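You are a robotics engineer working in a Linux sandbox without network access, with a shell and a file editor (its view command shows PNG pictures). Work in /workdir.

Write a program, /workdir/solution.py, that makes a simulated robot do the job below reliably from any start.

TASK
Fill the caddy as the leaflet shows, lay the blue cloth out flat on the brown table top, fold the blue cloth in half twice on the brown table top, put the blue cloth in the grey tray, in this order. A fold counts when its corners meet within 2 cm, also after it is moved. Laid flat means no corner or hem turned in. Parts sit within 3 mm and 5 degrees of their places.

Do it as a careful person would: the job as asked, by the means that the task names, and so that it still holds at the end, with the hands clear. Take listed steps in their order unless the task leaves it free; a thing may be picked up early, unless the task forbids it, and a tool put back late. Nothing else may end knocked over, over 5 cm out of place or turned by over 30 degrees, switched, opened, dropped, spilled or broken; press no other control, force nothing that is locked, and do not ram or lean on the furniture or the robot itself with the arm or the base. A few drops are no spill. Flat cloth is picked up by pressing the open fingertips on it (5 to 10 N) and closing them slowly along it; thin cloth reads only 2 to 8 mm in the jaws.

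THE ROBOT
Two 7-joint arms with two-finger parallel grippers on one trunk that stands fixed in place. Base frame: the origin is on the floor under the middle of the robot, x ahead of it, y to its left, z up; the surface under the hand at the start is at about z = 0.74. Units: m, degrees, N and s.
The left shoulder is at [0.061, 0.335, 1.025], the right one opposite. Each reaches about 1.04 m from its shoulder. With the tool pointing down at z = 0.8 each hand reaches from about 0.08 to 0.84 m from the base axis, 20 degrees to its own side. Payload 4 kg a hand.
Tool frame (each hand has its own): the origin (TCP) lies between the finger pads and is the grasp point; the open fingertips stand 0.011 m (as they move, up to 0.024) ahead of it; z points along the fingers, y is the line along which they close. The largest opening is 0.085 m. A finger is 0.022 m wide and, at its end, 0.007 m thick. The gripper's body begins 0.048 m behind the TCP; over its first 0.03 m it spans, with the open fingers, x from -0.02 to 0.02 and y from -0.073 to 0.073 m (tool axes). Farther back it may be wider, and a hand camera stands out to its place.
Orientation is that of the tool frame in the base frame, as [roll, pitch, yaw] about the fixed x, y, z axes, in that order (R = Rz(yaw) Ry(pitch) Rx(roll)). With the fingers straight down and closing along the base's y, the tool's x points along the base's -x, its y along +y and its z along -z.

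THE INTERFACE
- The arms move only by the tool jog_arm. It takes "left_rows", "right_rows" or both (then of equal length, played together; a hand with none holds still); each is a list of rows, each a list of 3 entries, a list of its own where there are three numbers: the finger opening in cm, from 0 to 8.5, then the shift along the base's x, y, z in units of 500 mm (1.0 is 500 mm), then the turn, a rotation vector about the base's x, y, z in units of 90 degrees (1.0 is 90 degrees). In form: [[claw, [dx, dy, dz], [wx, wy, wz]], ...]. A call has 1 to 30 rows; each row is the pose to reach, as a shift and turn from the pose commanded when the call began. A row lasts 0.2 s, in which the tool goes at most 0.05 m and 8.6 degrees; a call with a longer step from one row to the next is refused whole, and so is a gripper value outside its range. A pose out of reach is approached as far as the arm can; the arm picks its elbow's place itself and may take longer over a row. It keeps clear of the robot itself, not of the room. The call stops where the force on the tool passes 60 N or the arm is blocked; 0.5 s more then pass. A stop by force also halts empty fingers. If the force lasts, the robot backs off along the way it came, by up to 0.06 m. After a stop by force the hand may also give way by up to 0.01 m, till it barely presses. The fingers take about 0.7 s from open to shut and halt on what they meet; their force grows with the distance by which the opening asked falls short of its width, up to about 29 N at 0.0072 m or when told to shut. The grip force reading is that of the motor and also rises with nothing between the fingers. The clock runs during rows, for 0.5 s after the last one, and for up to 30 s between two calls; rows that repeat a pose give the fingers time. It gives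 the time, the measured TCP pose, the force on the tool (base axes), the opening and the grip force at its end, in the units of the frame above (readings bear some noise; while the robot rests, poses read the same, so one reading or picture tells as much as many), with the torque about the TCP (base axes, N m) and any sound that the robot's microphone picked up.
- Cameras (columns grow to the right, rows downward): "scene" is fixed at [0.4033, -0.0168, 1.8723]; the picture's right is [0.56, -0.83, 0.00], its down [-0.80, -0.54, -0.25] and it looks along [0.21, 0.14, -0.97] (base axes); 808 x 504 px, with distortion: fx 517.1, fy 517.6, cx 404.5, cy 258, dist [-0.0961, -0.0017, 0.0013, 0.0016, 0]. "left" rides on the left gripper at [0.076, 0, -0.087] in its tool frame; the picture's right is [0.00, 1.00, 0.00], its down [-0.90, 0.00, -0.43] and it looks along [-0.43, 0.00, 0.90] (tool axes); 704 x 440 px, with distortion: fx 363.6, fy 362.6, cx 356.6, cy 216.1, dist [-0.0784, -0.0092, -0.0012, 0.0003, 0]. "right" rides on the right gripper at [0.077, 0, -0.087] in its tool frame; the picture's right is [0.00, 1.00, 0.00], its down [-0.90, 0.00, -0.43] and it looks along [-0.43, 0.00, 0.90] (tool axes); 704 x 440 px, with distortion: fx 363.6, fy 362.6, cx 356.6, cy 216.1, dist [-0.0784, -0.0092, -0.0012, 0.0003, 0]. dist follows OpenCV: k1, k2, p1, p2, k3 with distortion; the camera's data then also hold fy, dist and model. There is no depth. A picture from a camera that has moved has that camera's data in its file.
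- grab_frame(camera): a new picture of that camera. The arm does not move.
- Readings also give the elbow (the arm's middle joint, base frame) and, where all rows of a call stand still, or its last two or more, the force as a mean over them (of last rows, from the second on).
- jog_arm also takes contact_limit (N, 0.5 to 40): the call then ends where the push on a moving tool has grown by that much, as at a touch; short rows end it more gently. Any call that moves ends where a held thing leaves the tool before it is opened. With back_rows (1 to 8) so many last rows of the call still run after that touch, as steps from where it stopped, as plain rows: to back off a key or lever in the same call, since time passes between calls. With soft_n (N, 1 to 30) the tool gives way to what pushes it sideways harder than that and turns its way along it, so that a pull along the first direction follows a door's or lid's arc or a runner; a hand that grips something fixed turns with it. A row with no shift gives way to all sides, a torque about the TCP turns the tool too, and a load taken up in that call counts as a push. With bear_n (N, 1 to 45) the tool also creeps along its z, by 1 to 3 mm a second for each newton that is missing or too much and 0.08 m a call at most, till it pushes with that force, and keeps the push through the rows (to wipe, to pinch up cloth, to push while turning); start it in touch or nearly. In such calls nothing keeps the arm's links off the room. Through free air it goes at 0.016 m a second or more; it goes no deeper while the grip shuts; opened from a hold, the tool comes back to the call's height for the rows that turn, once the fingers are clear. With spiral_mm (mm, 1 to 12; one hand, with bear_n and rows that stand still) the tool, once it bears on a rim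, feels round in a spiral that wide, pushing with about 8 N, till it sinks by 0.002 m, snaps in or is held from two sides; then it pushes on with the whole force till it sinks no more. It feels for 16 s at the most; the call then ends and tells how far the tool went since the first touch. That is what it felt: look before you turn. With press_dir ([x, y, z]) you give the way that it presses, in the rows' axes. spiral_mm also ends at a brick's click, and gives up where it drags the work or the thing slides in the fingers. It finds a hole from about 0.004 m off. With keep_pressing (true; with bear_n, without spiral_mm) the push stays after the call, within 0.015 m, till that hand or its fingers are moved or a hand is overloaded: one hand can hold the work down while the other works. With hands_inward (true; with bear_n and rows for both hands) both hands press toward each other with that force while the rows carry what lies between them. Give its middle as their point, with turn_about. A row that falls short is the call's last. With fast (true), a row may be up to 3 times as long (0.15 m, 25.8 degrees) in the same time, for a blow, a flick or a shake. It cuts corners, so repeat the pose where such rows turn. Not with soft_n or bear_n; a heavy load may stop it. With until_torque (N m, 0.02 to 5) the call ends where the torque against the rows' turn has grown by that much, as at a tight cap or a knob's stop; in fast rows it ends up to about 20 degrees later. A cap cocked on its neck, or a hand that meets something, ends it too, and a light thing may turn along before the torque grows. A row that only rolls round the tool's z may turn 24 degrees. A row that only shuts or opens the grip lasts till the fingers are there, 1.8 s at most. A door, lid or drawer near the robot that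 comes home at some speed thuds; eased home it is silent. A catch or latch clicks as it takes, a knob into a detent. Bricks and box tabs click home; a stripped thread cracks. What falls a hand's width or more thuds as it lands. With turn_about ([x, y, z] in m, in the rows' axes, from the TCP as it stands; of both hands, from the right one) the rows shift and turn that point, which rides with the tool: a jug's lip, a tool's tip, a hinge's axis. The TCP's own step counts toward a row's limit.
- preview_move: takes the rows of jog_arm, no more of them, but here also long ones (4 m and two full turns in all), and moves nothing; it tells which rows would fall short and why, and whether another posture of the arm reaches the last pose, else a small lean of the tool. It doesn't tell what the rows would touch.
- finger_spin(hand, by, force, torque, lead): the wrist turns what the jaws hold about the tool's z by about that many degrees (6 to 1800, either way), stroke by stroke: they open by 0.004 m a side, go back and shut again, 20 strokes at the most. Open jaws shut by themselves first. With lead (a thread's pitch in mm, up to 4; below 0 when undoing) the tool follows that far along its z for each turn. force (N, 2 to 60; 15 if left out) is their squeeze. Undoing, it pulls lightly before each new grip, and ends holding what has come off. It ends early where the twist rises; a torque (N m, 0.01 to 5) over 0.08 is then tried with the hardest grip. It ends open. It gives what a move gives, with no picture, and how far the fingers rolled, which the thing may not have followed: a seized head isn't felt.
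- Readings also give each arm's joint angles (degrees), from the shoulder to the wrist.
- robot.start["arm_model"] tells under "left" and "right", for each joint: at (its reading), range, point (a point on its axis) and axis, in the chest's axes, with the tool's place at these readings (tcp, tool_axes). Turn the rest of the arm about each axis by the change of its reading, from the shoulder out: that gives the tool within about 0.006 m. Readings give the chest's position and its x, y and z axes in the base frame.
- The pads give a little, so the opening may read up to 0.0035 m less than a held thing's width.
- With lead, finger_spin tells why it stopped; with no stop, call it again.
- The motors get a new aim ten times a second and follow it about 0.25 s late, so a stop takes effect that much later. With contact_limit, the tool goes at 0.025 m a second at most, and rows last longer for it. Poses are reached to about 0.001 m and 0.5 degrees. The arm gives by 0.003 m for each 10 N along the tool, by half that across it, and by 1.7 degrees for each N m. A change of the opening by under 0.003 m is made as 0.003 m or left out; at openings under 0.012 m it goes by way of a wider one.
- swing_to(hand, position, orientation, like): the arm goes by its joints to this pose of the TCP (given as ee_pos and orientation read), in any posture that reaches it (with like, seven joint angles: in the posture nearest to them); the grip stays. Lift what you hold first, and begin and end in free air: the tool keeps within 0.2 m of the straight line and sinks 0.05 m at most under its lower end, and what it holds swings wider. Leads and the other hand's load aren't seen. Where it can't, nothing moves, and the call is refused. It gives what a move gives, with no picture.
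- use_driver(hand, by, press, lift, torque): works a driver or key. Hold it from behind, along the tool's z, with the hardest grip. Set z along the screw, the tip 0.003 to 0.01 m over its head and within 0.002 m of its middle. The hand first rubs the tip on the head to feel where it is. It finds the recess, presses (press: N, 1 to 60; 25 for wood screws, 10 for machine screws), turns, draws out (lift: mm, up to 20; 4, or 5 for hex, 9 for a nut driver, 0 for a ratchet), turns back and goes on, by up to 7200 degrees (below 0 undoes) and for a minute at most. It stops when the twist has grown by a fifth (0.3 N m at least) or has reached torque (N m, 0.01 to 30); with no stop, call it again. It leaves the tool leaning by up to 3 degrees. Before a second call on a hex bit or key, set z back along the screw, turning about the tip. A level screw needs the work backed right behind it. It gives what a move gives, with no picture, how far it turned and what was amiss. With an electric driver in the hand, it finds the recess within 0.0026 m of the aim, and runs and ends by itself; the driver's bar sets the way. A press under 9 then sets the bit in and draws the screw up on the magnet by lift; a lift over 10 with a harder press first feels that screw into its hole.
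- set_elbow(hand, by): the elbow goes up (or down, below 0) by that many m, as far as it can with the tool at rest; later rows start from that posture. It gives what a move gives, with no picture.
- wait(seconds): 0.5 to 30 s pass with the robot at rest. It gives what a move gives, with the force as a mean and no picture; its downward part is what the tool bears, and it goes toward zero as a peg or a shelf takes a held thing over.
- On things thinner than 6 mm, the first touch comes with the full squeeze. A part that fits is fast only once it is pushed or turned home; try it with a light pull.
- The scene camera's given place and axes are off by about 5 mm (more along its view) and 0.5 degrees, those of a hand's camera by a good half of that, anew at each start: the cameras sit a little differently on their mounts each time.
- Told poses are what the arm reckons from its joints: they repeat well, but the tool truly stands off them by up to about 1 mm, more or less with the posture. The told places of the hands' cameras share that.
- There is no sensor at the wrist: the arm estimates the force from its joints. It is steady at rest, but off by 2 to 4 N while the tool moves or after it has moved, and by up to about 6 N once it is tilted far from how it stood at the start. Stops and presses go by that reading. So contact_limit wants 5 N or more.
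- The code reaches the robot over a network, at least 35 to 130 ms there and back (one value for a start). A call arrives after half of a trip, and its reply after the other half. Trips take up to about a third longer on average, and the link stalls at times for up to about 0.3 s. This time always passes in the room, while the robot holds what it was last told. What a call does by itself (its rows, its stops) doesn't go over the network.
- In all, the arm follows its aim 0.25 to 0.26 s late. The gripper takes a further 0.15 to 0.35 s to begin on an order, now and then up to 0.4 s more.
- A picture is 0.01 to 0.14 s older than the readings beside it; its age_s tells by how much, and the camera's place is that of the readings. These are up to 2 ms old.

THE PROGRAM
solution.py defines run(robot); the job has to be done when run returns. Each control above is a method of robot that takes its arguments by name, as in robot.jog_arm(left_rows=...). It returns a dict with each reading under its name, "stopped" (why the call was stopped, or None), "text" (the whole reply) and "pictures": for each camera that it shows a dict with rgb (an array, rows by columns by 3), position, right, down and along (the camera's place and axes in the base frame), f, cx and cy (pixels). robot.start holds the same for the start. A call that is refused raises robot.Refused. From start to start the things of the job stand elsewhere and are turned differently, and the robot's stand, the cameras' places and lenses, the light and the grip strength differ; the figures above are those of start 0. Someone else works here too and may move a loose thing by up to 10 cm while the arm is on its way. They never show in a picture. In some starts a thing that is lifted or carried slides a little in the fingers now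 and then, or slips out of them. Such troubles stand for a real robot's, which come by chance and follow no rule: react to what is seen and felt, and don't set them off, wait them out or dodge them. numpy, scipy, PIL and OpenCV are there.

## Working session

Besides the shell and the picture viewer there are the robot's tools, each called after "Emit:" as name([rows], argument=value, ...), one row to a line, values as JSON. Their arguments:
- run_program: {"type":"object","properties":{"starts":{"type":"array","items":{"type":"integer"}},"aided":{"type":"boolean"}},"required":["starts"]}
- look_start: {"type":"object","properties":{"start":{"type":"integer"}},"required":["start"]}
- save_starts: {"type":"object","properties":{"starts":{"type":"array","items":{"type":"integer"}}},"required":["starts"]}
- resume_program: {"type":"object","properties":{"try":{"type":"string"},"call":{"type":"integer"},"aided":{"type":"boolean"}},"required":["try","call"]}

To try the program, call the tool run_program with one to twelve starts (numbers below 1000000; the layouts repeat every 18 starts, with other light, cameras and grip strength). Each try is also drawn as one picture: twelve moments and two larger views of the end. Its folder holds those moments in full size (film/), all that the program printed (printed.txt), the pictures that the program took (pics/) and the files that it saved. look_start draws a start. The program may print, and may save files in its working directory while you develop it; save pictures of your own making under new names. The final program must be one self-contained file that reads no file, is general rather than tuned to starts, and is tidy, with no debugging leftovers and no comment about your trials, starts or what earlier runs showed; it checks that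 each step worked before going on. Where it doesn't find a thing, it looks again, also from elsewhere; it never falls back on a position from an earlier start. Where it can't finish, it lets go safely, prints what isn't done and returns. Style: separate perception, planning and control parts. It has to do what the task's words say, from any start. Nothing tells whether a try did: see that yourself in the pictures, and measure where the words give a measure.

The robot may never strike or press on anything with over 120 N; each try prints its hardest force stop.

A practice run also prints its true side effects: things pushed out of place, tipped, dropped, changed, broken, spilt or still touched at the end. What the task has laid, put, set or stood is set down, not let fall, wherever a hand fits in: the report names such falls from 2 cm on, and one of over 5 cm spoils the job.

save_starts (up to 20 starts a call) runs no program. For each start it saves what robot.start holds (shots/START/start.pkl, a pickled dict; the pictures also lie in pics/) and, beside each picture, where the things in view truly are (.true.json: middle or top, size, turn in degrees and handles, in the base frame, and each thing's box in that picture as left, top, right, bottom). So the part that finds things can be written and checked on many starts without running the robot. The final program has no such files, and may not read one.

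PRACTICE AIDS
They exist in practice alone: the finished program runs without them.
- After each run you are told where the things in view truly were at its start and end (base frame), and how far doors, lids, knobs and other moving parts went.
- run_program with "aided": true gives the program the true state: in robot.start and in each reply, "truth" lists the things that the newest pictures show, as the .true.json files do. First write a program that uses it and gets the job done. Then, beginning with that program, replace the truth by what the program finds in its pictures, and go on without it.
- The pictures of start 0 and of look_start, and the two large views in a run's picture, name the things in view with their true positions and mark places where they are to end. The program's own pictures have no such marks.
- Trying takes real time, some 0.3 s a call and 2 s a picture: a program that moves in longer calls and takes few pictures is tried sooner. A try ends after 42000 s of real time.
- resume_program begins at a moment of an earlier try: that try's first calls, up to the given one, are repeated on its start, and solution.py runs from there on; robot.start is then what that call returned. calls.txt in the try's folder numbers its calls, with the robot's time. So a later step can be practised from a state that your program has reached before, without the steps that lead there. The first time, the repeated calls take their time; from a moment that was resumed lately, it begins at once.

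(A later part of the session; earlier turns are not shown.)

```bash
cd /workdir; cat src/42_plan_caddy.py src/44_plan_table.py src/46_plan_cloth.py src/60_control.py
```

```text
# ---------------------------------------------------------------- planning: the caddy

CARRY = TABLE + 0.122               # a foot at this height passes over every part


def part_posts(part, foot):
    return [[*foot[:2], radius, foot[2] + high] for _, high, radius, _ in part.bands[-2:]]


def caddy_posts(caddy):
    return [[*caddy.point([x, y]), 0.016, CADDY_TOP] for x in np.linspace(-0.09, 0.09, 9) for y in (-0.015, 0.015)]


def wide_jaws(part):
    return 200 * part.radius + 1.6


def best_yaw(hand, grip, foot, jaws, posts, liked=None):
    """The cost and the yaw of the easiest way to hold a part at foot and lift it straight up."""
    options = []
    for offset in np.linspace(-WRIST_TURN + 4, WRIST_TURN - 4, 37):
        yaw = free_yaw(hand, foot) + offset
        low, high = grip.pose(foot, yaw), grip.pose(at(foot, CARRY), yaw)
        gap = gap_to_posts(low, jaws, posts)
        reach = min(reach_margin(hand, low), reach_margin(hand, high))
        cost = 200 * max(0.0, -reach) + 30 * max(0.0, 0.025 - gap) + 500 * max(0.0, 0.002 - gap)
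        cost += abs(offset) / 500 if liked is None else abs(nearest_angle(yaw - liked, 0)) / 150
        options.append((cost, float(yaw)))
    return min(options)


def plan_grip(hand, part, foot, hole, caddy, posts, neighbours):
    """The grip that suits both the part's place and its hole, and the yaw for taking it."""
    options = []
    for tilt in (0, 8, -8, 16, -16, 24, -24):
        grip = Grip(tilt, 0.0, part.hold_at)
        taking, yaw = best_yaw(hand, grip, foot, wide_jaws(part), posts)
        putting, _ = best_yaw(hand, grip, hole, wide_jaws(part) - 0.6, neighbours, caddy.yaw + 180)
        options.append((taking + putting + abs(tilt) / 24, grip, yaw))
    return min(options, key=lambda option: option[0])[1:]
def plan_lift_lying(hand, part, stance, lean, posts):
    """The pose that takes a lying part across its axis, leaning toward its top, or None."""
    middle = at(stance.foot + 0.55 * part.height * stance.axis, TABLE + max(part.radius, 0.026))
    for flip in (0,) if lean else (0, 180):
        yaw = nearest_angle(bearing(stance.axis) + flip, free_yaw(hand, middle))
        pose = Pose(middle, yaw, tuple(-lean * stance.axis[:2]))
        pose = pose if lean else within_reach(hand, pose)
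        turned = abs(yaw - free_yaw(hand, middle))
        if turned < (50 if lean else 100) and reach_margin(hand, pose) > 0 and gap_to_posts(pose, wide_jaws(part), posts) > -0.004:
            return pose
    return None


# ---------------------------------------------------------------- planning: room on the table

SURVEYS = ((0.53, (0.56, 0.34, 0.12)), (0.45, (0.14, 0.3, 0.46, 0.62)), (0.62, (0.52, 0.38, 0.24, 0.12)))
RESTING = {h: tool_pose(h, [0.45, 0.38 * SIDE[h], 1.05], -180 + 60 * SIDE[h]) for h in HANDS}
WORK_DEPTH = 0.345


@dataclass(frozen=True)
class WorkArea:
    """The bare stretch of table on which the cloth is worked."""
    near: float
    right: float
    left: float

    def middle_y(self, width):
        low, high = self.right + width / 2 + 0.045, self.left - width / 2 - 0.12
        return float(np.clip(0.0, low, high)) if low < high else (2 * low + high) / 3


def obstacles(bare, grid, caddy, tray, cloth):
    """The cells that are not free, once the tray and the cloth are left out."""
    taken = (bare < 1) & (np.abs(tray.local(grid.xy)).max(2) > TRAY / 2 + 0.022)
    under_cloth = np.zeros(grid.shape, np.uint8)
    cv2.fillPoly(under_cloth, [np.int32((cloth.outline - grid.low) / grid.pitch)[:, ::-1]], 1)
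    taken &= ndimage.distance_transform_edt(under_cloth == 0) * grid.pitch > 0.03
    labels, _ = ndimage.label(taken)
    taken &= np.bincount(labels.ravel())[labels] >= 7
    return taken | np.all(np.abs(caddy.local(grid.xy)) < CADDY_SIZE / 2, 2)


def plan_work_area(taken, grid, edge):
    """The widest free strip along the table's near edge."""
    near = max(edge + 0.022, 0.33)
    x, y = grid.xy[:, 0, 0], grid.xy[0, :, 1]
    free = largest_patch(~taken[(x > near + 0.005) & (x < near + CLOTH + 0.03)].any(0))
    return WorkArea(near, float(y[free].min()), float(y[free].max()))


def plan_parking(taken, grid, area, tray):
    """A place for the tray beyond the work area, with the most room round it and near its own."""
    x = area.near + WORK_DEPTH + TRAY / 2
    room = ndimage.distance_transform_cdt(~taken, "chessboard")[round((x - grid.low[0]) / grid.pitch)] * grid.pitch
    y = grid.xy[0, :, 1]
    return Placed(np.array([x, y[np.argmax(np.minimum(room, TRAY / 2 + 0.04) - 0.15 * np.abs(y - tray.xy[1]))]]), 0.0)


def free_spot(bare, grid, near, room=0.075):
    """A bare place with this much room round it, as close to near as there is one."""
    clearance = np.minimum(ndimage.distance_transform_edt(bare > 0) * grid.pitch, room)
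    best = np.argmax(clearance - 0.1 * np.linalg.norm(grid.xy - near, axis=2))
    return grid.xy.reshape(-1, 2)[best]


def rim_pose(tray):
    """The right hand astride the middle of the tray's near rim."""
    return tool_pose("right", at(tray.point([-TRAY / 2 + 0.002, 0]), TRAY_RIM + 0.009), tray.yaw - 270)


def tray_view_poses(tray):
    x = min(tray.xy[0] - 0.04, 0.62)
    return [tool_pose("right", [x, tray.xy[1] + aside, 1.07], yaw) for aside, yaw in ((0.1, -90), (-0.1, -270))]


# ---------------------------------------------------------------- planning: the cloth

HANG = TABLE + CLOTH + 0.015        # TCP height at which the cloth hangs free from two corners


@dataclass(frozen=True)
class Hold:
    """Both hands on the cloth: where they pinch, how they are then turned from the line between
    them, and on which side of that line (1 or -1, seen along x once it runs along y) its edge lies."""
    pinches: dict
    twists: dict
    outward: float
    cost: float


def pair_poses(hold, middle, width, z, line=90.0):
    """The hands on either side of middle; line is the bearing from the right hand to the left."""
    return {h: tool_pose(h, at(middle + SIDE[h] * width / 2 * direction(line), z), line + hold.twists[h]) for h in HANDS}


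def pinch_spot(tip, inset):
    """Far enough in from the tip that there is cloth under both fingers."""
    narrow = 0.026 / math.tan(math.radians(min(tip.angle, 90) / 2)) - 0.011
    return tip.xy + tip.inward * float(np.clip(narrow, inset, max(inset, 0.034)))


def plan_hold(tips, cloth_middle, posts, inset=0.019):
    """The best way to take these two tips, one in each hand, or None."""
    holds = []
    for (left, right), flips in itertools.product(itertools.permutations(tips), itertools.product((0, 180), repeat=2)):
        line = nearest_angle(bearing(left.xy - right.xy), 90)
        if abs(line - 90) > 115:
            continue
        outward = 1.0 if (left.xy - cloth_middle) @ direction(line - 90) > 0 else -1.0
        pinches, twists, cost = {}, {}, abs(line - 90) / 180
        for hand, tip, flip in zip(HANDS, (left, right), flips):
            yaw = bearing(tip.inward) + flip
            pinches[hand] = tool_pose(hand, at(pinch_spot(tip, inset), TOUCH), yaw)
            twists[hand] = bearing([-outward, -SIDE[hand]]) + flip - 90
            laid = tool_pose(hand, at(cloth_middle * [1, 0] + [0, SIDE[hand] * 0.12 - 0.05], TOUCH), 90 + twists[hand])
            askew = abs(nearest_angle(pinches[hand].yaw - yaw, 0))
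            wrung = abs(laid.yaw - (pinches[hand].yaw + 90 - line)) + abs(nearest_angle(laid.yaw - 90 - twists[hand], 0))
            cost += askew / 30 + (wrung / 100) ** 2 + flip / 1800
        if gap_between_hands(*pinches.values()) > 0.012 and all(gap_to_posts(p, 4, posts) > 0.006 for p in pinches.values()):
            holds.append(Hold(pinches, twists, outward, cost))
    return min(holds, key=lambda hold: hold.cost, default=None)


def plan_spreading(cloth, posts, let_go, tried):
    """The hold most likely to have two neighbouring corners. let_go is where the hands last left
    the cloth: what hung lowest from them is more likely a corner. tried are pinches that failed."""
    options = []
    for pair in itertools.combinations(cloth.tips, 2):
        apart = norm(pair[0].xy - pair[1].xy)
        if not 0.11 < apart < CLOTH + 0.02:
            continue
        cost = 4 * (CLOTH - apart)
        for tip in pair:
            cost += max(0.0, tip.angle - 92) / 25 + max(0.0, tip.angle - 60) / 150
            cost += 0.5 * any(norm(tip.xy - xy) < 0.05 for xy in let_go)
            cost += 0.6 * sum(norm(tip.xy - xy) < 0.045 for xy in tried)
        hold = plan_hold(pair, cloth.middle, posts)
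        if hold:
            options.append((cost + 0.4 * hold.cost, hold))
    return min(options, key=lambda option: option[0], default=(0, None))[1]


def carrying_path(hold, start, middle, width, z, line=90.0):
    """From the hands' poses straight up, then across and round with the cloth hanging between them."""
    span = start["left"].xy - start["right"].xy
    first_middle, first_line = start["right"].xy + span / 2, nearest_angle(bearing(span), line)
    end = pair_poses(hold, middle, width, z, line)
    path = {h: [] for h in HANDS}
    for share, height in ((0, 0.45), (0.05, 0.8), (0.3, 1), (0.55, 1), (0.8, 1), (1, 1)):
        centre = first_middle + share * (middle - first_middle)
        half = (norm(span) - 0.006 + share * (width - norm(span) + 0.006)) / 2
        for h in HANDS:
            xy = centre + SIDE[h] * half * direction(first_line + share * (line - first_line))
            yaw = start[h].yaw + share * (end[h].yaw - start[h].yaw)
            path[h].append(within_reach(h, Pose(at(xy, TOUCH + height * (z - TOUCH)), yaw)))
    return path


def paths_through(hold, stations, width, line=90.0):
    """Both hands' waypoints for a list of (middle, z)."""
    poses = [pair_poses(hold, middle, width, z, line) for middle, z in stations]
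    return {h: [p[h] for p in poses] for h in HANDS}


def laying_stations(end, way, length):
    """Down and along, so that a cloth of this length trails out flat behind the hands."""
    top = TABLE + length
    return [(end - way * back, z) for back, z in
            ((length + 0.045, top + 0.015), (length + 0.005, top - 0.015), (0.04, TOUCH + 0.028), (0, TOUCH + 0.01))]


def cloth_view_poses(xy):
    return {h: tool_pose(h, at([xy[0], xy[1] + SIDE[h] * 0.13], 1.06), -90 * SIDE[h]) for h in HANDS}


# ---------------------------------------------------------------- control

class Arms:
    """Moves both arms along poses and keeps their latest readings."""

    def __init__(self, robot):
        self.robot = robot
        self.reading = robot.start
        self.jaws = {h: min(OPEN, 100 * self.opening(h)) if self.opening(h) > 0.012 else 0.0 for h in HANDS}

    def pose(self, hand):
        pos = self.reading[hand + "_ee_pos"]
        rotation = Rotation.from_euler("xyz", self.reading[hand + "_orientation"], degrees=True)
        last_joint = self.reading[hand + "_joint angles"][6]
        return pose_of(pos, rotation, free_yaw(hand, pos) + (last_joint if hand == "right" else -last_joint))

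    def opening(self, hand):
        return self.reading[hand + "_opening"]

    def holds(self, hand):
        return self.opening(hand) - self.jaws[hand] / 100 > 0.0011

    def force(self, hand):
        return np.array(self.reading[hand + "_force"])

    def jog(self, rows, **options):
        """One call; rows gives each hand's (pose, jaws) row by row. Returns why it stopped."""
        arguments = {}
        for hand, steps in rows.items():
            now = self.pose(hand)
            back = now.rotation.inv()
            arguments[hand + "_rows"] = [[float(jaws), ((pose.pos - now.pos) / 0.5).tolist(),
                                          ((pose.rotation * back).as_rotvec(degrees=True) / 90).tolist()]
                                         for pose, jaws in steps]
            self.jaws[hand] = steps[-1][1]
        self.reading = self.robot.jog_arm(**arguments, **options)
        return self.reading["stopped"]

    def follow(self, paths, jaws=None, step=0.04, turn=8.0, hold=0, **options):
        """Takes the hands through their waypoints in step with each other. Returns why it stopped."""
        jaws = {h: self.jaws[h] if jaws is None else jaws for h in paths}
        legs = max(map(len, paths.values()))
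        paths = {h: [self.pose(h), *p] + [p[-1]] * (legs - len(p)) for h, p in paths.items()}
        rows = {h: [] for h in paths}
        for i in range(legs):
            count = max(math.ceil(max(norm(p[i + 1].pos - p[i].pos) / step, p[i].turn_to(p[i + 1]) / turn, 1e-6))
                        for p in paths.values())
            for h, p in paths.items():
                rows[h] += [p[i].toward(p[i + 1], (k + 1) / count) for k in range(count)]
        rows = {h: r + r[-1:] * hold for h, r in rows.items()}
        total, done = max(map(len, rows.values())), 0
        while done < total:
            end = min(total, done + 30)
            for h, r in rows.items():
                now = self.pose(h)
                end = next((k for k in range(done + 1, end) if now.turn_to(r[k]) > 170), end)
            stopped = self.jog({h: [(p, jaws[h]) for p in r[done:end]] for h, r in rows.items()}, **options)
            if stopped:
                return stopped
            for h, r in rows.items():
                if norm(r[end - 1].pos - self.pose(h).pos) > 0.012 or r[end - 1].turn_to(self.pose(h)) > 5:
                    return f"the {h} arm fell short"
            done = end
        return None

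    def go(self, paths, **options):
        """As follow, for moves that have to arrive."""
        stopped = self.follow(paths, **options)
        if stopped:
            raise Trouble(stopped)

    def set_jaws(self, hands, jaws):
        self.jog({h: [(self.pose(h), jaws)] for h in hands})

    def travel(self, goals, jaws=None, over=0.0):
        """A quick move through free air, first up to the height over."""
        paths = {}
        for h, goal in goals.items():
            here = self.pose(h)
            z = max(over, min(here.pos[2], goal.pos[2]))
            rise = replace(here, pos=at(here.xy, max(z, here.pos[2])))
            arrive = replace(goal, pos=at(goal.xy, max(z, goal.pos[2])))
            paths[h] = [rise, within_reach(h, replace(rise.toward(arrive, 0.5), lean=(0, 0))), arrive, goal]
        self.go(paths, jaws=jaws, step=0.08, turn=20, fast=True, hold=1)

    def let_go(self):
        """Sets down whatever the hands hold, and lifts them clear."""
        for hand in HANDS:
            if self.holds(hand):
                self.follow({hand: [self.pose(hand).at_height(TOUCH)]}, step=0.02, contact_limit=6)
            if self.pose(hand).pos[2] < 0.89:
                self.set_jaws([hand], min(OPEN, max(self.jaws[hand], 100 * self.opening(hand) + 1.0, 3.0)))
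                self.follow({hand: [self.pose(hand).at_height(0.9)]})
        self.set_jaws(HANDS, OPEN)

    def lower(self, hand, pose, step=0.004):
        """Moves gently toward the pose till something is touched. Returns how far above it the hand stopped."""
        stopped = self.follow({hand: [pose]}, step=step, contact_limit=5.5)
        if stopped and "left the tool" in stopped:
            raise Trouble(stopped)
        return self.pose(hand).pos[2] - pose.pos[2]

    def bear(self, openings, push):
        """Presses the fingertips down while each hand goes through its openings."""
        # A hair's shift from row to row keeps the rows from waiting for the fingers.
        rows = {h: [(self.pose(h).shifted([0.00015 * (k % 2)]), jaws) for k, jaws in enumerate(steps)]
                for h, steps in openings.items()}
        self.jog(rows, bear_n=push)

    def pinch(self, poses, jaws, push=8.0):
        """From just above, presses the open fingertips on the cloth and closes them along it."""
        self.follow({h: [pose.at_height(TOUCH + 0.003)] for h, pose in poses.items()}, step=0.015)
        self.bear({h: [self.jaws[h], self.jaws[h], self.jaws[h] * 0.55, 0.0] for h in poses}, push)
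        self.go({h: [self.pose(h).shifted([0, 0, 0.015])] for h in poses})

    def unpinch(self, hands, jaws=4.0, push=6.0):
        """Sets the pinched cloth down and smooths the pinch out by opening the fingers on it."""
        self.follow({h: [self.pose(h).at_height(TOUCH + 0.003)] for h in hands}, step=0.012)
        self.bear({h: [0.0, 0.0, 0.0, jaws / 2, jaws] for h in hands}, push)
        self.go({h: [self.pose(h).shifted([0, 0, 0.05])] for h in hands}, step=0.025)


class Eyes:
    """Takes pictures with the hands' cameras."""

    def __init__(self, arms):
        self.arms = arms
        self.mounts = {h: None for h in HANDS}

    def picture(self, hand):
        return self.arms.robot.grab_frame(camera=hand)["pictures"][hand]

    def view(self, hand, picture):
        mount = self.mounts[hand]
        return View(picture, np.zeros(6) if mount is None else mount, self.arms.opening(hand))

    def look(self, hand):
        return self.view(hand, self.picture(hand))

    def survey(self, hands=HANDS, attempt=0):
        """Views of the whole table from high up; each attempt looks from elsewhere.
        The first one with open fingers also finds how the cameras sit."""
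        x, ys = SURVEYS[attempt % len(SURVEYS)]
        pictures = {h: [] for h in hands}
        for y in ys:
            self.arms.travel({h: tool_pose(h, [x, SIDE[h] * y, 1.07], -90 * SIDE[h]) for h in hands}, over=1.04)
            for h in hands:
                pictures[h].append(self.picture(h))
        for h in hands:
            if self.mounts[h] is None and self.arms.jaws[h] == OPEN:
                self.mounts[h] = find_mount(pictures[h], self.arms.pose(h), self.arms.opening(h))
        return [self.view(h, picture) for h in hands for picture in pictures[h]]

    def search(self, what, find, hands=HANDS, views=None):
        """What find makes of a survey, looking again from elsewhere till it finds something."""
        for attempt in range(len(SURVEYS)):
            found = find(self.survey(hands, attempt) if attempt or not views else views)
            if found is not None:
                return found
        raise Trouble(f"the {what} is not to be seen")
```

```bash
cd /workdir; cat src/80_caddy_job.py src/82_tray_job.py src/86_cloth_job.py dev/hook.py dev/f3.py dev/tail.py dev/lib.py dev/m.py
```

```text
# ---------------------------------------------------------------- the job: the caddy

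class CaddyWork:
    """Puts the parts into the caddy with the left hand, in the leaflet's order."""

    HAND = "left"
    NUDGES = np.array([(0, 0), (0, 0), (1, 0), (-1, 0), (0, 1), (0, -1), (1, 1), (-1, -1), (1, -1), (-1, 1)]) * 0.0014

    def __init__(self, arms, eyes):
        self.arms, self.eyes = arms, eyes
        self.caddy, self.loose, self.seated, self.views = None, {}, [], []

    def fill(self, views):
        self.scan(views)
        for part in PARTS:
            for attempt in itertools.count(1):
                try:
                    self.put(part)
                    break
                except Trouble as trouble:
                    if attempt == 6:
                        raise Trouble(f"the {part.name} is not in the caddy: {trouble}")
                    print(f"{part.name}: {trouble}; looking again")
                    self.arms.let_go()
                    self.scan(self.eyes.survey([self.HAND], attempt - 1))
        return self.caddy

    def scan(self, views):
        """Finds the caddy and the parts that are not in it."""
        self.views = views
        self.locate_caddy(views)
        self.loose = {part: find_part(views, part, TABLE_GRID) for part in PARTS if part not in self.seated}

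    def locate_caddy(self, views=None):
        like = self.caddy.yaw if self.seated else None
        self.caddy = self.eyes.search("caddy", lambda seen: find_caddy(seen, TABLE_GRID, self.in_caddy(), like), [self.HAND], views)

    def hole(self, part):
        return at(self.caddy.point([part.place, 0]), CADDY_FLOOR)

    def in_caddy(self):
        return [(part, Stance(self.hole(part))) for part in self.seated]

    def posts(self, but=None):
        standing = [(p, s) for p, s in [*self.loose.items(), *self.in_caddy()] if p != but and s and s.upright]
        return [post for part, stance in standing for post in part_posts(part, stance.foot)]

    def put(self, part):
        if self.loose[part] is None:
            self.loose[part] = self.eyes.search(part.name, lambda seen: find_part(seen, part, TABLE_GRID), [self.HAND])
        if not self.loose[part].upright:
            self.stand_up(part)
        grip = self.pick(part)
        self.insert(part, *self.aim(part, grip))
        self.check_seat(part)

    def close_look(self, part, pose):
        """Looks at a loose part from this pose. Returns whether it is still where it was thought to be."""
        self.arms.travel({self.HAND: pose}, OPEN, over=0.9)
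        view, before = self.eyes.look(self.HAND), self.loose[part]
        found = find_part([view], part, Grid(before.foot[:2] - 0.16, before.foot[:2] + 0.16, 0.002))
        self.loose[part], share = refine_part([view], part, found or before)
        if found is None and share < 0.45:
            raise Trouble("it is not where it was")
        return norm(self.loose[part].foot - before.foot) < 0.015 and self.loose[part].upright == before.upright

    def clasp(self, part, path):
        self.arms.go({self.HAND: path}, jaws=wide_jaws(part), step=0.025)
        self.arms.set_jaws([self.HAND], 200 * part.radius - 0.3)
        if self.arms.opening(self.HAND) < 2 * part.radius - 0.0022:
            raise Trouble("the fingers closed on nothing")

    def release(self, part):
        self.arms.set_jaws([self.HAND], wide_jaws(part) - 0.6)
        self.arms.go({self.HAND: [self.arms.pose(self.HAND).at_height(0.89)]})

    def pick(self, part):
        for _ in range(4):
            foot, others = self.loose[part].foot, self.posts(part)
            grip, yaw = plan_grip(self.HAND, part, foot, self.hole(part), self.caddy, others + caddy_posts(self.caddy), others)
            if self.close_look(part, grip.pose(foot + [0, 0, 0.135 - grip.height], yaw)):
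                foot = self.loose[part].foot
                self.clasp(part, [grip.pose(foot + [0, 0, 0.13 - grip.height], yaw), grip.pose(foot, yaw)])
                return grip
            if not self.loose[part].upright:
                break
        raise Trouble("it does not stay where it is")

    def aim(self, part, grip):
        """Holds the part over its hole and measures both. Returns the grip as it now is, and the yaw."""
        for _ in range(4):
            hole = self.hole(part)
            _, yaw = best_yaw(self.HAND, grip, hole, wide_jaws(part) - 0.6, self.posts(part), self.caddy.yaw + 180)
            self.arms.travel({self.HAND: grip.pose(at(hole, CARRY), yaw)}, over=CARRY + grip.height)
            view, held = self.eyes.look(self.HAND), grip.stance(self.arms.pose(self.HAND))
            slide, match = slide_of(view, part, held)
            if match < 0.72 or abs(slide) > 0.005:
                self.set_down(part, grip, self.loose[part].foot)
                raise Trouble("it has shifted in the fingers")
            caddy, share = refine_caddy([view], self.caddy, [*self.in_caddy(), (part, held)])
            if share > 0.6 and norm(caddy.xy - self.caddy.xy) < 0.012:
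                self.caddy = caddy
                return grip, yaw
            self.locate_caddy()
        self.set_down(part, grip, self.loose[part].foot)
        raise Trouble("its hole is not to be seen")

    def insert(self, part, grip, yaw):
        """Lowers the part into its hole. Where it meets the rim, it is lifted and tried a hair aside."""
        for count, nudge in enumerate(self.NUDGES):
            if count == 1:
                grip, yaw = self.aim(part, grip)
            hole = self.hole(part) + at(Placed(np.zeros(2), yaw).way(nudge), 0)
            self.arms.go({self.HAND: [grip.pose(at(hole, CADDY_TOP + 0.008), yaw)]}, step=0.03)
            if self.arms.lower(self.HAND, grip.pose(hole - 0.006 * UP, yaw)) < 0.006 + 0.009:
                self.release(part)
                return
            self.arms.go({self.HAND: [self.arms.pose(self.HAND).shifted([0, 0, 0.01])]})
        self.set_down(part, grip, self.loose[part].foot)
        raise Trouble("it does not go into its hole")

    def check_seat(self, part):
        self.arms.set_jaws([self.HAND], OPEN)
        view, hole = self.eyes.look(self.HAND), self.hole(part)
        stance, share = refine_part([view], part, Stance(hole))
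        if share < 0.33 or norm(stance.foot - hole) > 0.005:
            raise Trouble("it does not stand in its hole")
        self.seated.append(part)
        del self.loose[part]

    def set_down(self, part, grip, foot):
        """Stands the held part on the table."""
        _, yaw = best_yaw(self.HAND, grip, foot, wide_jaws(part), self.posts(part) + caddy_posts(self.caddy))
        self.arms.travel({self.HAND: grip.pose(foot + 0.04 * UP, yaw)}, over=CARRY + grip.height)
        self.arms.lower(self.HAND, grip.pose(foot - 0.012 * UP, yaw))
        self.release(part)
        self.loose[part] = Stance(at(foot, TABLE))

    def stand_up(self, part, lean=50.0):
        """Stands a fallen part up: it is taken with the hand leaning toward its top, and put down leaning
        the other way. If the arm can't take it so, it is first laid on a free spot with its top toward the shoulder."""
        bare = bare_table(self.views, TABLE_GRID)
        spot = free_spot(bare, TABLE_GRID, SHOULDER[self.HAND][:2] + [0.47, -0.08])
        for _ in range(5):
            upright = plan_lift_lying(self.HAND, part, self.loose[part], 0, [])
            if upright is None or self.loose[part].upright:
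                break
            if not self.close_look(part, within_reach(self.HAND, upright.at_height(0.87))):
                continue
            stance, posts = self.loose[part], self.posts(part) + caddy_posts(self.caddy)
            leaning = plan_lift_lying(self.HAND, part, stance, lean, posts)
            pose = leaning or plan_lift_lying(self.HAND, part, stance, 0, [])
            self.clasp(part, [pose.at_height(0.87), pose])
            along = (pose.pos - stance.foot) @ stance.axis
            if leaning:
                self.arms.go({self.HAND: [pose.at_height(CARRY + along)]})
                self.set_down(part, Grip(90 - lean, pose.pos[2] - stance.foot[2], along), at(spot, TABLE))
                return
            axis = at(direction(free_yaw(self.HAND, spot)), 0)
            laid = tool_pose(self.HAND, at(spot, pose.pos[2]), pose.yaw + bearing(axis) - bearing(stance.axis))
            self.arms.travel({self.HAND: laid.shifted([0, 0, 0.012])}, over=0.89)
            self.arms.lower(self.HAND, laid)
            self.release(part)
            self.loose[part] = Stance(at(spot, stance.foot[2]) - along * axis, axis)
        if not self.loose[part].upright:
            raise Trouble("it can't be stood up")


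# ---------------------------------------------------------------- the job: the tray

class TrayWork:
    """Slides the tray by its near rim: out of the cloth's way, and back to its own place."""

    def __init__(self, arms, eyes, views):
        self.arms, self.eyes = arms, eyes
        self.home = self.place = eyes.search("tray", lambda seen: find_tray(seen, TABLE_GRID), views=views)

    def look(self):
        grid = Grid(self.place.xy - 0.3, self.place.xy + 0.3, 0.002)
        views = []
        for pose in tray_view_poses(self.place):
            self.arms.travel({"right": pose}, OPEN, over=0.95)
            views.append(self.eyes.look("right"))
        self.place = find_tray(views, grid) or self.eyes.search("tray", lambda seen: find_tray(seen, TABLE_GRID))

    def is_at(self, goal):
        return norm(self.place.xy - goal.xy) < 0.015 and abs(nearest_angle(self.place.yaw - goal.yaw, 0, 90)) < 6

    def slide_to(self, goal):
        self.arms.travel({"left": RESTING["left"]}, over=0.95)
        for _ in range(4):
            self.look()
            if self.is_at(goal):
                return
            start = rim_pose(self.place)
            end = rim_pose(Placed(goal.xy, nearest_angle(goal.yaw, self.place.yaw, 90)))
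            self.arms.travel({"right": start.at_height(0.82)}, 3.2, over=0.9)
            if not self.arms.follow({"right": [start]}, step=0.015, contact_limit=8):
                self.arms.set_jaws(["right"], 0.0)
                if self.arms.opening("right") > 0.0012:
                    self.arms.follow({"right": [end]}, step=0.025, turn=4)
                    self.place = goal
                self.arms.set_jaws(["right"], 2.0)
            self.arms.go({"right": [self.arms.pose("right").at_height(0.84)]})
        raise Trouble("the tray won't slide to its place")


# ---------------------------------------------------------------- the job: the cloth

class ClothWork:
    def __init__(self, arms, eyes, area, posts, whereabouts):
        self.arms, self.eyes, self.area, self.posts = arms, eyes, area, posts
        self.whereabouts = np.asarray(whereabouts, float)

    def look(self):
        for _ in range(3):
            self.arms.travel(cloth_view_poses(self.whereabouts), OPEN, over=0.9)
            cloth = find_cloth([self.eyes.look(h) for h in HANDS], self.whereabouts)
            if cloth is None:
                raise Trouble("the cloth is not in sight")
            self.whereabouts = cloth.middle
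            if cloth.whole:
                break
        return cloth

    def held(self):
        return [h for h in HANDS if self.arms.opening(h) > 0.0011]

    def spacing(self):
        return norm(self.arms.pose("left").xy - self.arms.pose("right").xy)

    def take(self, hold, jaws=3.8):
        self.arms.travel({h: p.at_height(0.815) for h, p in hold.pinches.items()}, jaws, over=0.89)
        self.arms.pinch(hold.pinches, jaws)
        return self.held()

    def stretch(self, most=0.41):
        """Draws the hands apart till the cloth between them is taut. Returns their spacing, eased."""
        here = {h: self.arms.pose(h) for h in HANDS}
        line, room = unit(here["left"].xy - here["right"].xy), most - self.spacing()
        self.arms.follow({h: [p.shifted(SIDE[h] * room / 2 * line)] for h, p in here.items()}, step=0.01, contact_limit=5)
        return self.spacing() - 0.012

    def spread_once(self, hold):
        way = np.array([hold.outward, 0.0])
        end_x = self.area.near + CLOTH / 2 + hold.outward * (CLOTH / 2 - 0.015)
        hang = laying_stations(np.array([end_x, self.area.middle_y(CLOTH)]), way, CLOTH)[0]
        start = {h: self.arms.pose(h) for h in HANDS}
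        self.arms.go(carrying_path(hold, start, hang[0], max(0.17, self.spacing() - 0.015), hang[1]), step=0.04)
        width = self.stretch()
        end = np.array([end_x, self.area.middle_y(width + 0.03)])
        self.arms.go(paths_through(hold, laying_stations(end, way, CLOTH), width), step=0.03)
        self.arms.unpinch(HANDS)
        self.whereabouts = end - way * CLOTH / 2
        return [self.arms.pose(h).xy for h in HANDS]



# ================= dev hooks
import pickle, time
def log(*a):
    with open('log.txt','a') as f: f.write(' '.join(map(str,a))+'\n')
class Spy:
    def __init__(s,robot):
        s.r=robot; s.start=robot.start; s.Refused=robot.Refused; s.T={}; s.n=0; s.t0=time.time(); s.last=robot.start; s.upd(robot.start); s.k=0
    def upd(s,r):
        for t in r.get('truth',[]): s.T[t['name']]=t
    def __getattr__(s,name):
        def call(**kw):
            r=getattr(s.r,name)(**kw); s.n+=1; s.upd(r)
            if 'left_ee_pos' in r: s.last=r
            if name=='grab_frame':
                import sys; f=sys._getframe(1); names=[]
                while f and len(names)<4:
                    if f.f_code.co_name not in('picture','<listcomp>','<dictcomp>','g'): names.append(f.f_code.co_name)
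                    f=f.f_back
                cam=kw['camera']; s.k+=1; tag=names[1] if names[0]=='look' and len(names)>1 else names[0]
                pickle.dump((r['pictures'][cam],dict(s.T),{k:v for k,v in s.last.items() if k not in('pictures','truth')}),open(f'p{s.n:03d}{cam[0]}_{tag}.pkl','wb'))
            elif r.get('stopped') and 'as much as was asked' not in r['stopped']: log('  STOP',s.n,str(r['stopped'])[:110])
            return r
        return call
    def say(s,tag,hs=HANDS,cloth=True):
        L=s.last; t=s.T.get('blue cloth')
        log(tag,f"#{s.n} t{L['t']:.0f} rt{time.time()-s.t0:.0f}",*[f"|{h[0]} {(np.array(L[h+'_ee_pos'])*1000).round().astype(int).tolist()} F{np.round(L[h+'_force']).astype(int).tolist()} o{L[h+'_opening']*1000:.1f}".replace(', ',',') for h in hs],
            *([str((np.array(t['own_corners'])*1000-[0,0,740]).round().astype(int).tolist()).replace(' ',''),t.get('lies_open')] if t and cloth else []))
def trace(cls,name,hs=HANDS,cloth=True):
    f=getattr(cls,name)
    def g(self,*a,**k):
        try: r=f(self,*a,**k)
        except Trouble as e: SPY.say(name+' TROUBLE '+str(e),hs,cloth); raise
        SPY.say(name+(' -> '+str(np.round(r,3)) if isinstance(r,(float,bool,np.bool_)) else ''),hs,cloth); return r
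    setattr(cls,name,g)
_print=print
def print(*a): log('PRINT',*a)
def _wrap_survey(f):
    def survey(self,*a,**k):
        had={h:self.mounts[h] is None for h in HANDS}; r=f(self,*a,**k)
        for h in HANDS:
            if had[h] and self.mounts[h] is not None: log('mount',h,(self.mounts[h]*1000).round(2))
        return r
    return survey
Eyes.survey=_wrap_survey(Eyes.survey)
def spyfn(name,fmt):
    f=globals()[name]
    def g(*a,**k):
        r=f(*a,**k); log('  ',name,fmt(r,*a)); return r
    globals()[name]=g
for n in('check_seat','stand_up','set_down'): trace(CaddyWork,n,['left'],False)
trace(Arms,'lower',['left'],False); trace(TrayWork,'slide_to',['right'],False)
spyfn('slide_of',lambda r,v,p,s:f'{p.name} {r[0]*1e3:.1f} {r[1]:.2f}'); spyfn('refine_part',lambda r,v,p,s:f'{norm(r[0].foot-s.foot)*1e3:.1f} {r[1]:.2f}'); spyfn('refine_caddy',lambda r,v,g,*a:f'{norm(r[0].xy-g.xy)*1e3:.1f} {r[1]:.2f}')
def run(robot):
    global SPY; SPY=robot=Spy(robot); arms=Arms(robot); eyes=Eyes(arms); arms.jaws={h:OPEN for h in HANDS}
    views=eyes.survey(); arms.travel({'right':RESTING['right']})
    caddy=CaddyWork(arms,eyes).fill(views)
    views=eyes.survey(); tray=TrayWork(arms,eyes,views); bare=bare_table(views,TABLE_GRID)
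    blue=mean_of(np.array([v.seen(cloth_pixels(v),TABLE_GRID.level(TABLE+.01)) for v in views]))>.6
    blue&=(TABLE_GRID.xy[...,1]>-.3)&(TABLE_GRID.xy[...,1]<.35); c=TABLE_GRID.xy[largest_patch(blue)].mean(0)
    cloth=find_cloth(views,c); taken=obstacles(bare,TABLE_GRID,caddy,tray.place,cloth); area=plan_work_area(taken,TABLE_GRID,near_edge(bare,TABLE_GRID)); park=plan_parking(taken,TABLE_GRID,area,tray.place)
    log(area,park.xy,tray.place.xy,tray.place.yaw); tray.slide_to(park)
_run=run
def run(robot):
    try: _run(robot)
    except Exception:
        import traceback; log(traceback.format_exc()[-900:])
import glob,pickle,sys,os
for _f in sorted(glob.glob('/workdir/src/[0-5]*.py')): exec(compile(open(_f).read(),_f,'exec'))
def load(f):
    p,T,R=pickle.load(open(f,'rb')); return p,T,R
def rpose(R,h): return pose_of(R[h+'_ee_pos'],Rotation.from_euler('xyz',R[h+'_orientation'],degrees=True),-180)
S12=[1,2,3,4,5,7,8,9,10,13,14,17]
import re,json
def mounts(d):
    M={h:np.zeros(6) for h in HANDS}
    for l in open(d+'/log.txt'):
        m=re.match(r'mount (\w+) \[(.*)\]',l)
        if m: M[m[1]]=np.array(m[2].split(),float)/1000
    if int(os.path.basename(d)[:3])<=17:
        if d not in _MC:
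            _MC[d]={}
            for h in HANDS:
                L=[load(f) for f in sorted(glob.glob(d+f'/p*{h[0]}_dev_survey.pkl'))[:3]]; _MC[d][h]=find_mount([l[0] for l in L],rpose(L[-1][2],h),L[-1][2][h+'_opening'])
        return _MC[d]
    return M
_MC={}
def vw(f):
    p,T,R=load(f); h='left' if os.path.basename(f)[4]=='l' else 'right'; return View(p,mounts(os.path.dirname(f))[h],R[h+'_opening']),T,R
D18=[f'runs/016_start{s}' for s in(1,3,7,9,10,14)]+[f'runs/017_start{s}' for s in(18,20,22,23,24,26,29,30,31,33,34,35)]
def survey(d):
    L=[vw(f) for f in sorted(glob.glob(d+'/p*survey.pkl'))[:6]]; return [l[0] for l in L],L[-1][1]
np.set_printoptions(precision=2,suppress=True,linewidth=170)
# m.py out cols scale files...
exec(open('/workdir/dev/lib.py').read()); sys.path.insert(0,'dev'); import vis
ims=[]
for f in sys.argv[4:]:
    im=np.ascontiguousarray(load(f)[0]['rgb'][...,::-1]) if f.endswith('pkl') else cv2.imread(f)
    im=cv2.resize(im,None,fx=float(sys.argv[3]),fy=float(sys.argv[3]),interpolation=cv2.INTER_AREA); cv2.putText(im,'/'.join(f.split('/')[-2:])[9:-4],(2,12),0,.4,(0,255,255),1); ims.append(im)
cv2.imwrite(sys.argv[1],vis.grid(ims,int(sys.argv[2])))
```

```bash
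cd /workdir; ls runs/019_start36 runs/019_start36/film; cat runs/019_start36/log.txt | head -60; sed -n 1,32p runs/019_start36/calls.txt | cut -c1-220; cat runs/019_start36/printed.txt | head -20
```

```text
runs/019_start36:
calls.txt
film
film.png
log.txt
p003l_survey.pkl
p004r_survey.pkl
p006l_survey.pkl
p007r_survey.pkl
p009l_survey.pkl
p010r_survey.pkl
p013l_close_look.pkl
p019l_survey.pkl
p021l_survey.pkl
p023l_survey.pkl
p025l_close_look.pkl
p031l_survey.pkl
p033l_survey.pkl
p035l_survey.pkl
p037l_survey.pkl
p039l_close_look.pkl
p048l_close_look.pkl
p050l_close_look.pkl
p059l_close_look.pkl
p061l_close_look.pkl
p072l_survey.pkl
p074l_survey.pkl
p076l_survey.pkl
p078l_survey.pkl
p080l_close_look.pkl
p082l_close_look.pkl
p091l_close_look.pkl
p093l_close_look.pkl
p102l_close_look.pkl
p107l_survey.pkl
p109l_survey.pkl
p111l_survey.pkl
p113l_close_look.pkl
p121l_close_look.pkl
p123l_close_look.pkl
p131l_close_look.pkl
p133l_close_look.pkl
p143l_survey.pkl
p145l_survey.pkl
p147l_survey.pkl
p149l_survey.pkl
p151l_close_look.pkl
p153l_close_look.pkl
p162l_close_look.pkl
p164l_close_look.pkl
p173l_close_look.pkl
pics
printed.txt
solution.py

runs/019_start36/film:
00_0s.png
01_18s.png
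02_36s.png
03_56s.png
04_73s.png
05_91s.png
06_109s.png
07_133s.png
08_158s.png
09_190s.png
10_225s.png
11_257s.png
mount left [-0.34  2.73 -4.87  0.14  0.67  1.69]
mount right [ 1.14 -0.85  6.19 -0.28 -0.93 -0.82]
   refine_caddy 1.5 0.96
   refine_caddy 5.2 0.51
   refine_part 1.5 0.83
  STOP 16 stopped in row 5 (left hand): the held thing left the tool; the commanded pose is now the measured one
PRINT screen cleaner: stopped in row 5 (left hand): the held thing left the tool; the commanded pose is now the measured one; looking again
   refine_caddy 1.0 0.99
   refine_caddy 5.7 0.50
   refine_part 0.4 0.82
  STOP 28 stopped in row 5 (left hand): the held thing left the tool; the commanded pose is now the measured one
PRINT screen cleaner: stopped in row 5 (left hand): the held thing left the tool; the commanded pose is now the measured one; looking again
   refine_caddy 0.8 1.00
   refine_caddy 0.5 0.53
   refine_part 4.7 0.48
lower -> 0.001 #44 t64 rt274 |l [563,321,767] F[1,0,0] o33.1
   refine_part 5.3 0.52
   refine_part 4.6 0.69
lower -> 0.002 #55 t80 rt348 |l [563,321,768] F[2,1,2] o33.1
   refine_part 3.9 0.42
   refine_part 4.2 0.46
lower -> 0.0 #66 t97 rt428 |l [563,321,766] F[1,0,1] o33.1
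stand_up TROUBLE it can't be stood up #68 t99 rt442 |l [563,321,890] F[2,1,0] o44.1
PRINT screen cleaner: it can't be stood up; looking again
   refine_caddy 1.9 1.00
   refine_caddy 2.0 0.55
   refine_part 5.8 0.69
   refine_part 6.1 0.73
lower -> 0.002 #87 t127 rt564 |l [480,240,768] F[1,2,1] o33.1
   refine_part 5.4 0.42
   refine_part 3.8 0.47
lower -> 0.001 #98 t143 rt647 |l [479,240,767] F[3,0,2] o33.1
   refine_part 6.5 0.54
stand_up TROUBLE it can't be stood up #102 t148 rt670 |l [479,240,870] F[2,1,0] o85.3
PRINT screen cleaner: it can't be stood up; looking again
   refine_caddy 1.8 0.98
   refine_caddy 1.7 0.55
   refine_part 5.0 0.67
lower -> 0.005 #117 t171 rt771 |l [560,352,771] F[1,1,-1] o33.1
   refine_part 4.3 0.43
   refine_part 2.4 0.47
lower -> 0.0 #127 t187 rt835 |l [561,350,766] F[1,1,1] o33.1
   refine_part 5.5 0.54
   refine_part 4.5 0.68
lower -> 0.0 #137 t202 rt907 |l [561,351,766] F[1,0,2] o33.1
stand_up TROUBLE it can't be stood up #139 t205 rt916 |l [560,350,890] F[1,1,0] o44.1
PRINT screen cleaner: it can't be stood up; looking again
   refine_caddy 2.2 0.99
   refine_caddy 4.3 0.53
   refine_part 4.1 0.44
   refine_part 2.4 0.47
lower -> 0.001 #158 t234 rt1017 |l [446,228,767] F[3,2,1] o33.1
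   refine_part 3.9 0.53
   refine_part 4.7 0.78
lower -> 0.0 #169 t251 rt1070 |l [446,228,766] F[0,2,2] o33.1
   refine_part 4.8 0.43
stand_up TROUBLE it can't be stood up #173 t257 rt1085 |l [446,228,870] F[2,1,1] o84.7
Traceback (most recent call last):
  File "solution.py", line 1144, in fill
    self.put(part)
1 2.8 s jog_arm
2 5.4 s jog_arm
3 5.5 s grab_frame
4 5.5 s grab_frame
5 7.5 s jog_arm
6 7.6 s grab_frame
7 7.7 s grab_frame
8 9.7 s jog_arm
9 9.7 s grab_frame
10 9.8 s grab_frame
11 12.2 s jog_arm
12 17.7 s jog_arm
13 17.7 s grab_frame
14 19.3 s jog_arm
15 20.5 s jog_arm
16 21.9 s jog_arm
17 23.4 s jog_arm
18 25.6 s jog_arm
19 25.7 s grab_frame
20 27.7 s jog_arm
21 27.7 s grab_frame
22 29.7 s jog_arm
23 29.8 s grab_frame
24 34.2 s jog_arm
25 34.3 s grab_frame
26 35.8 s jog_arm
27 37.0 s jog_arm
28 38.6 s jog_arm
29 40.2 s jog_arm
30 42.8 s jog_arm
31 42.9 s grab_frame
32 44.9 s jog_arm
```

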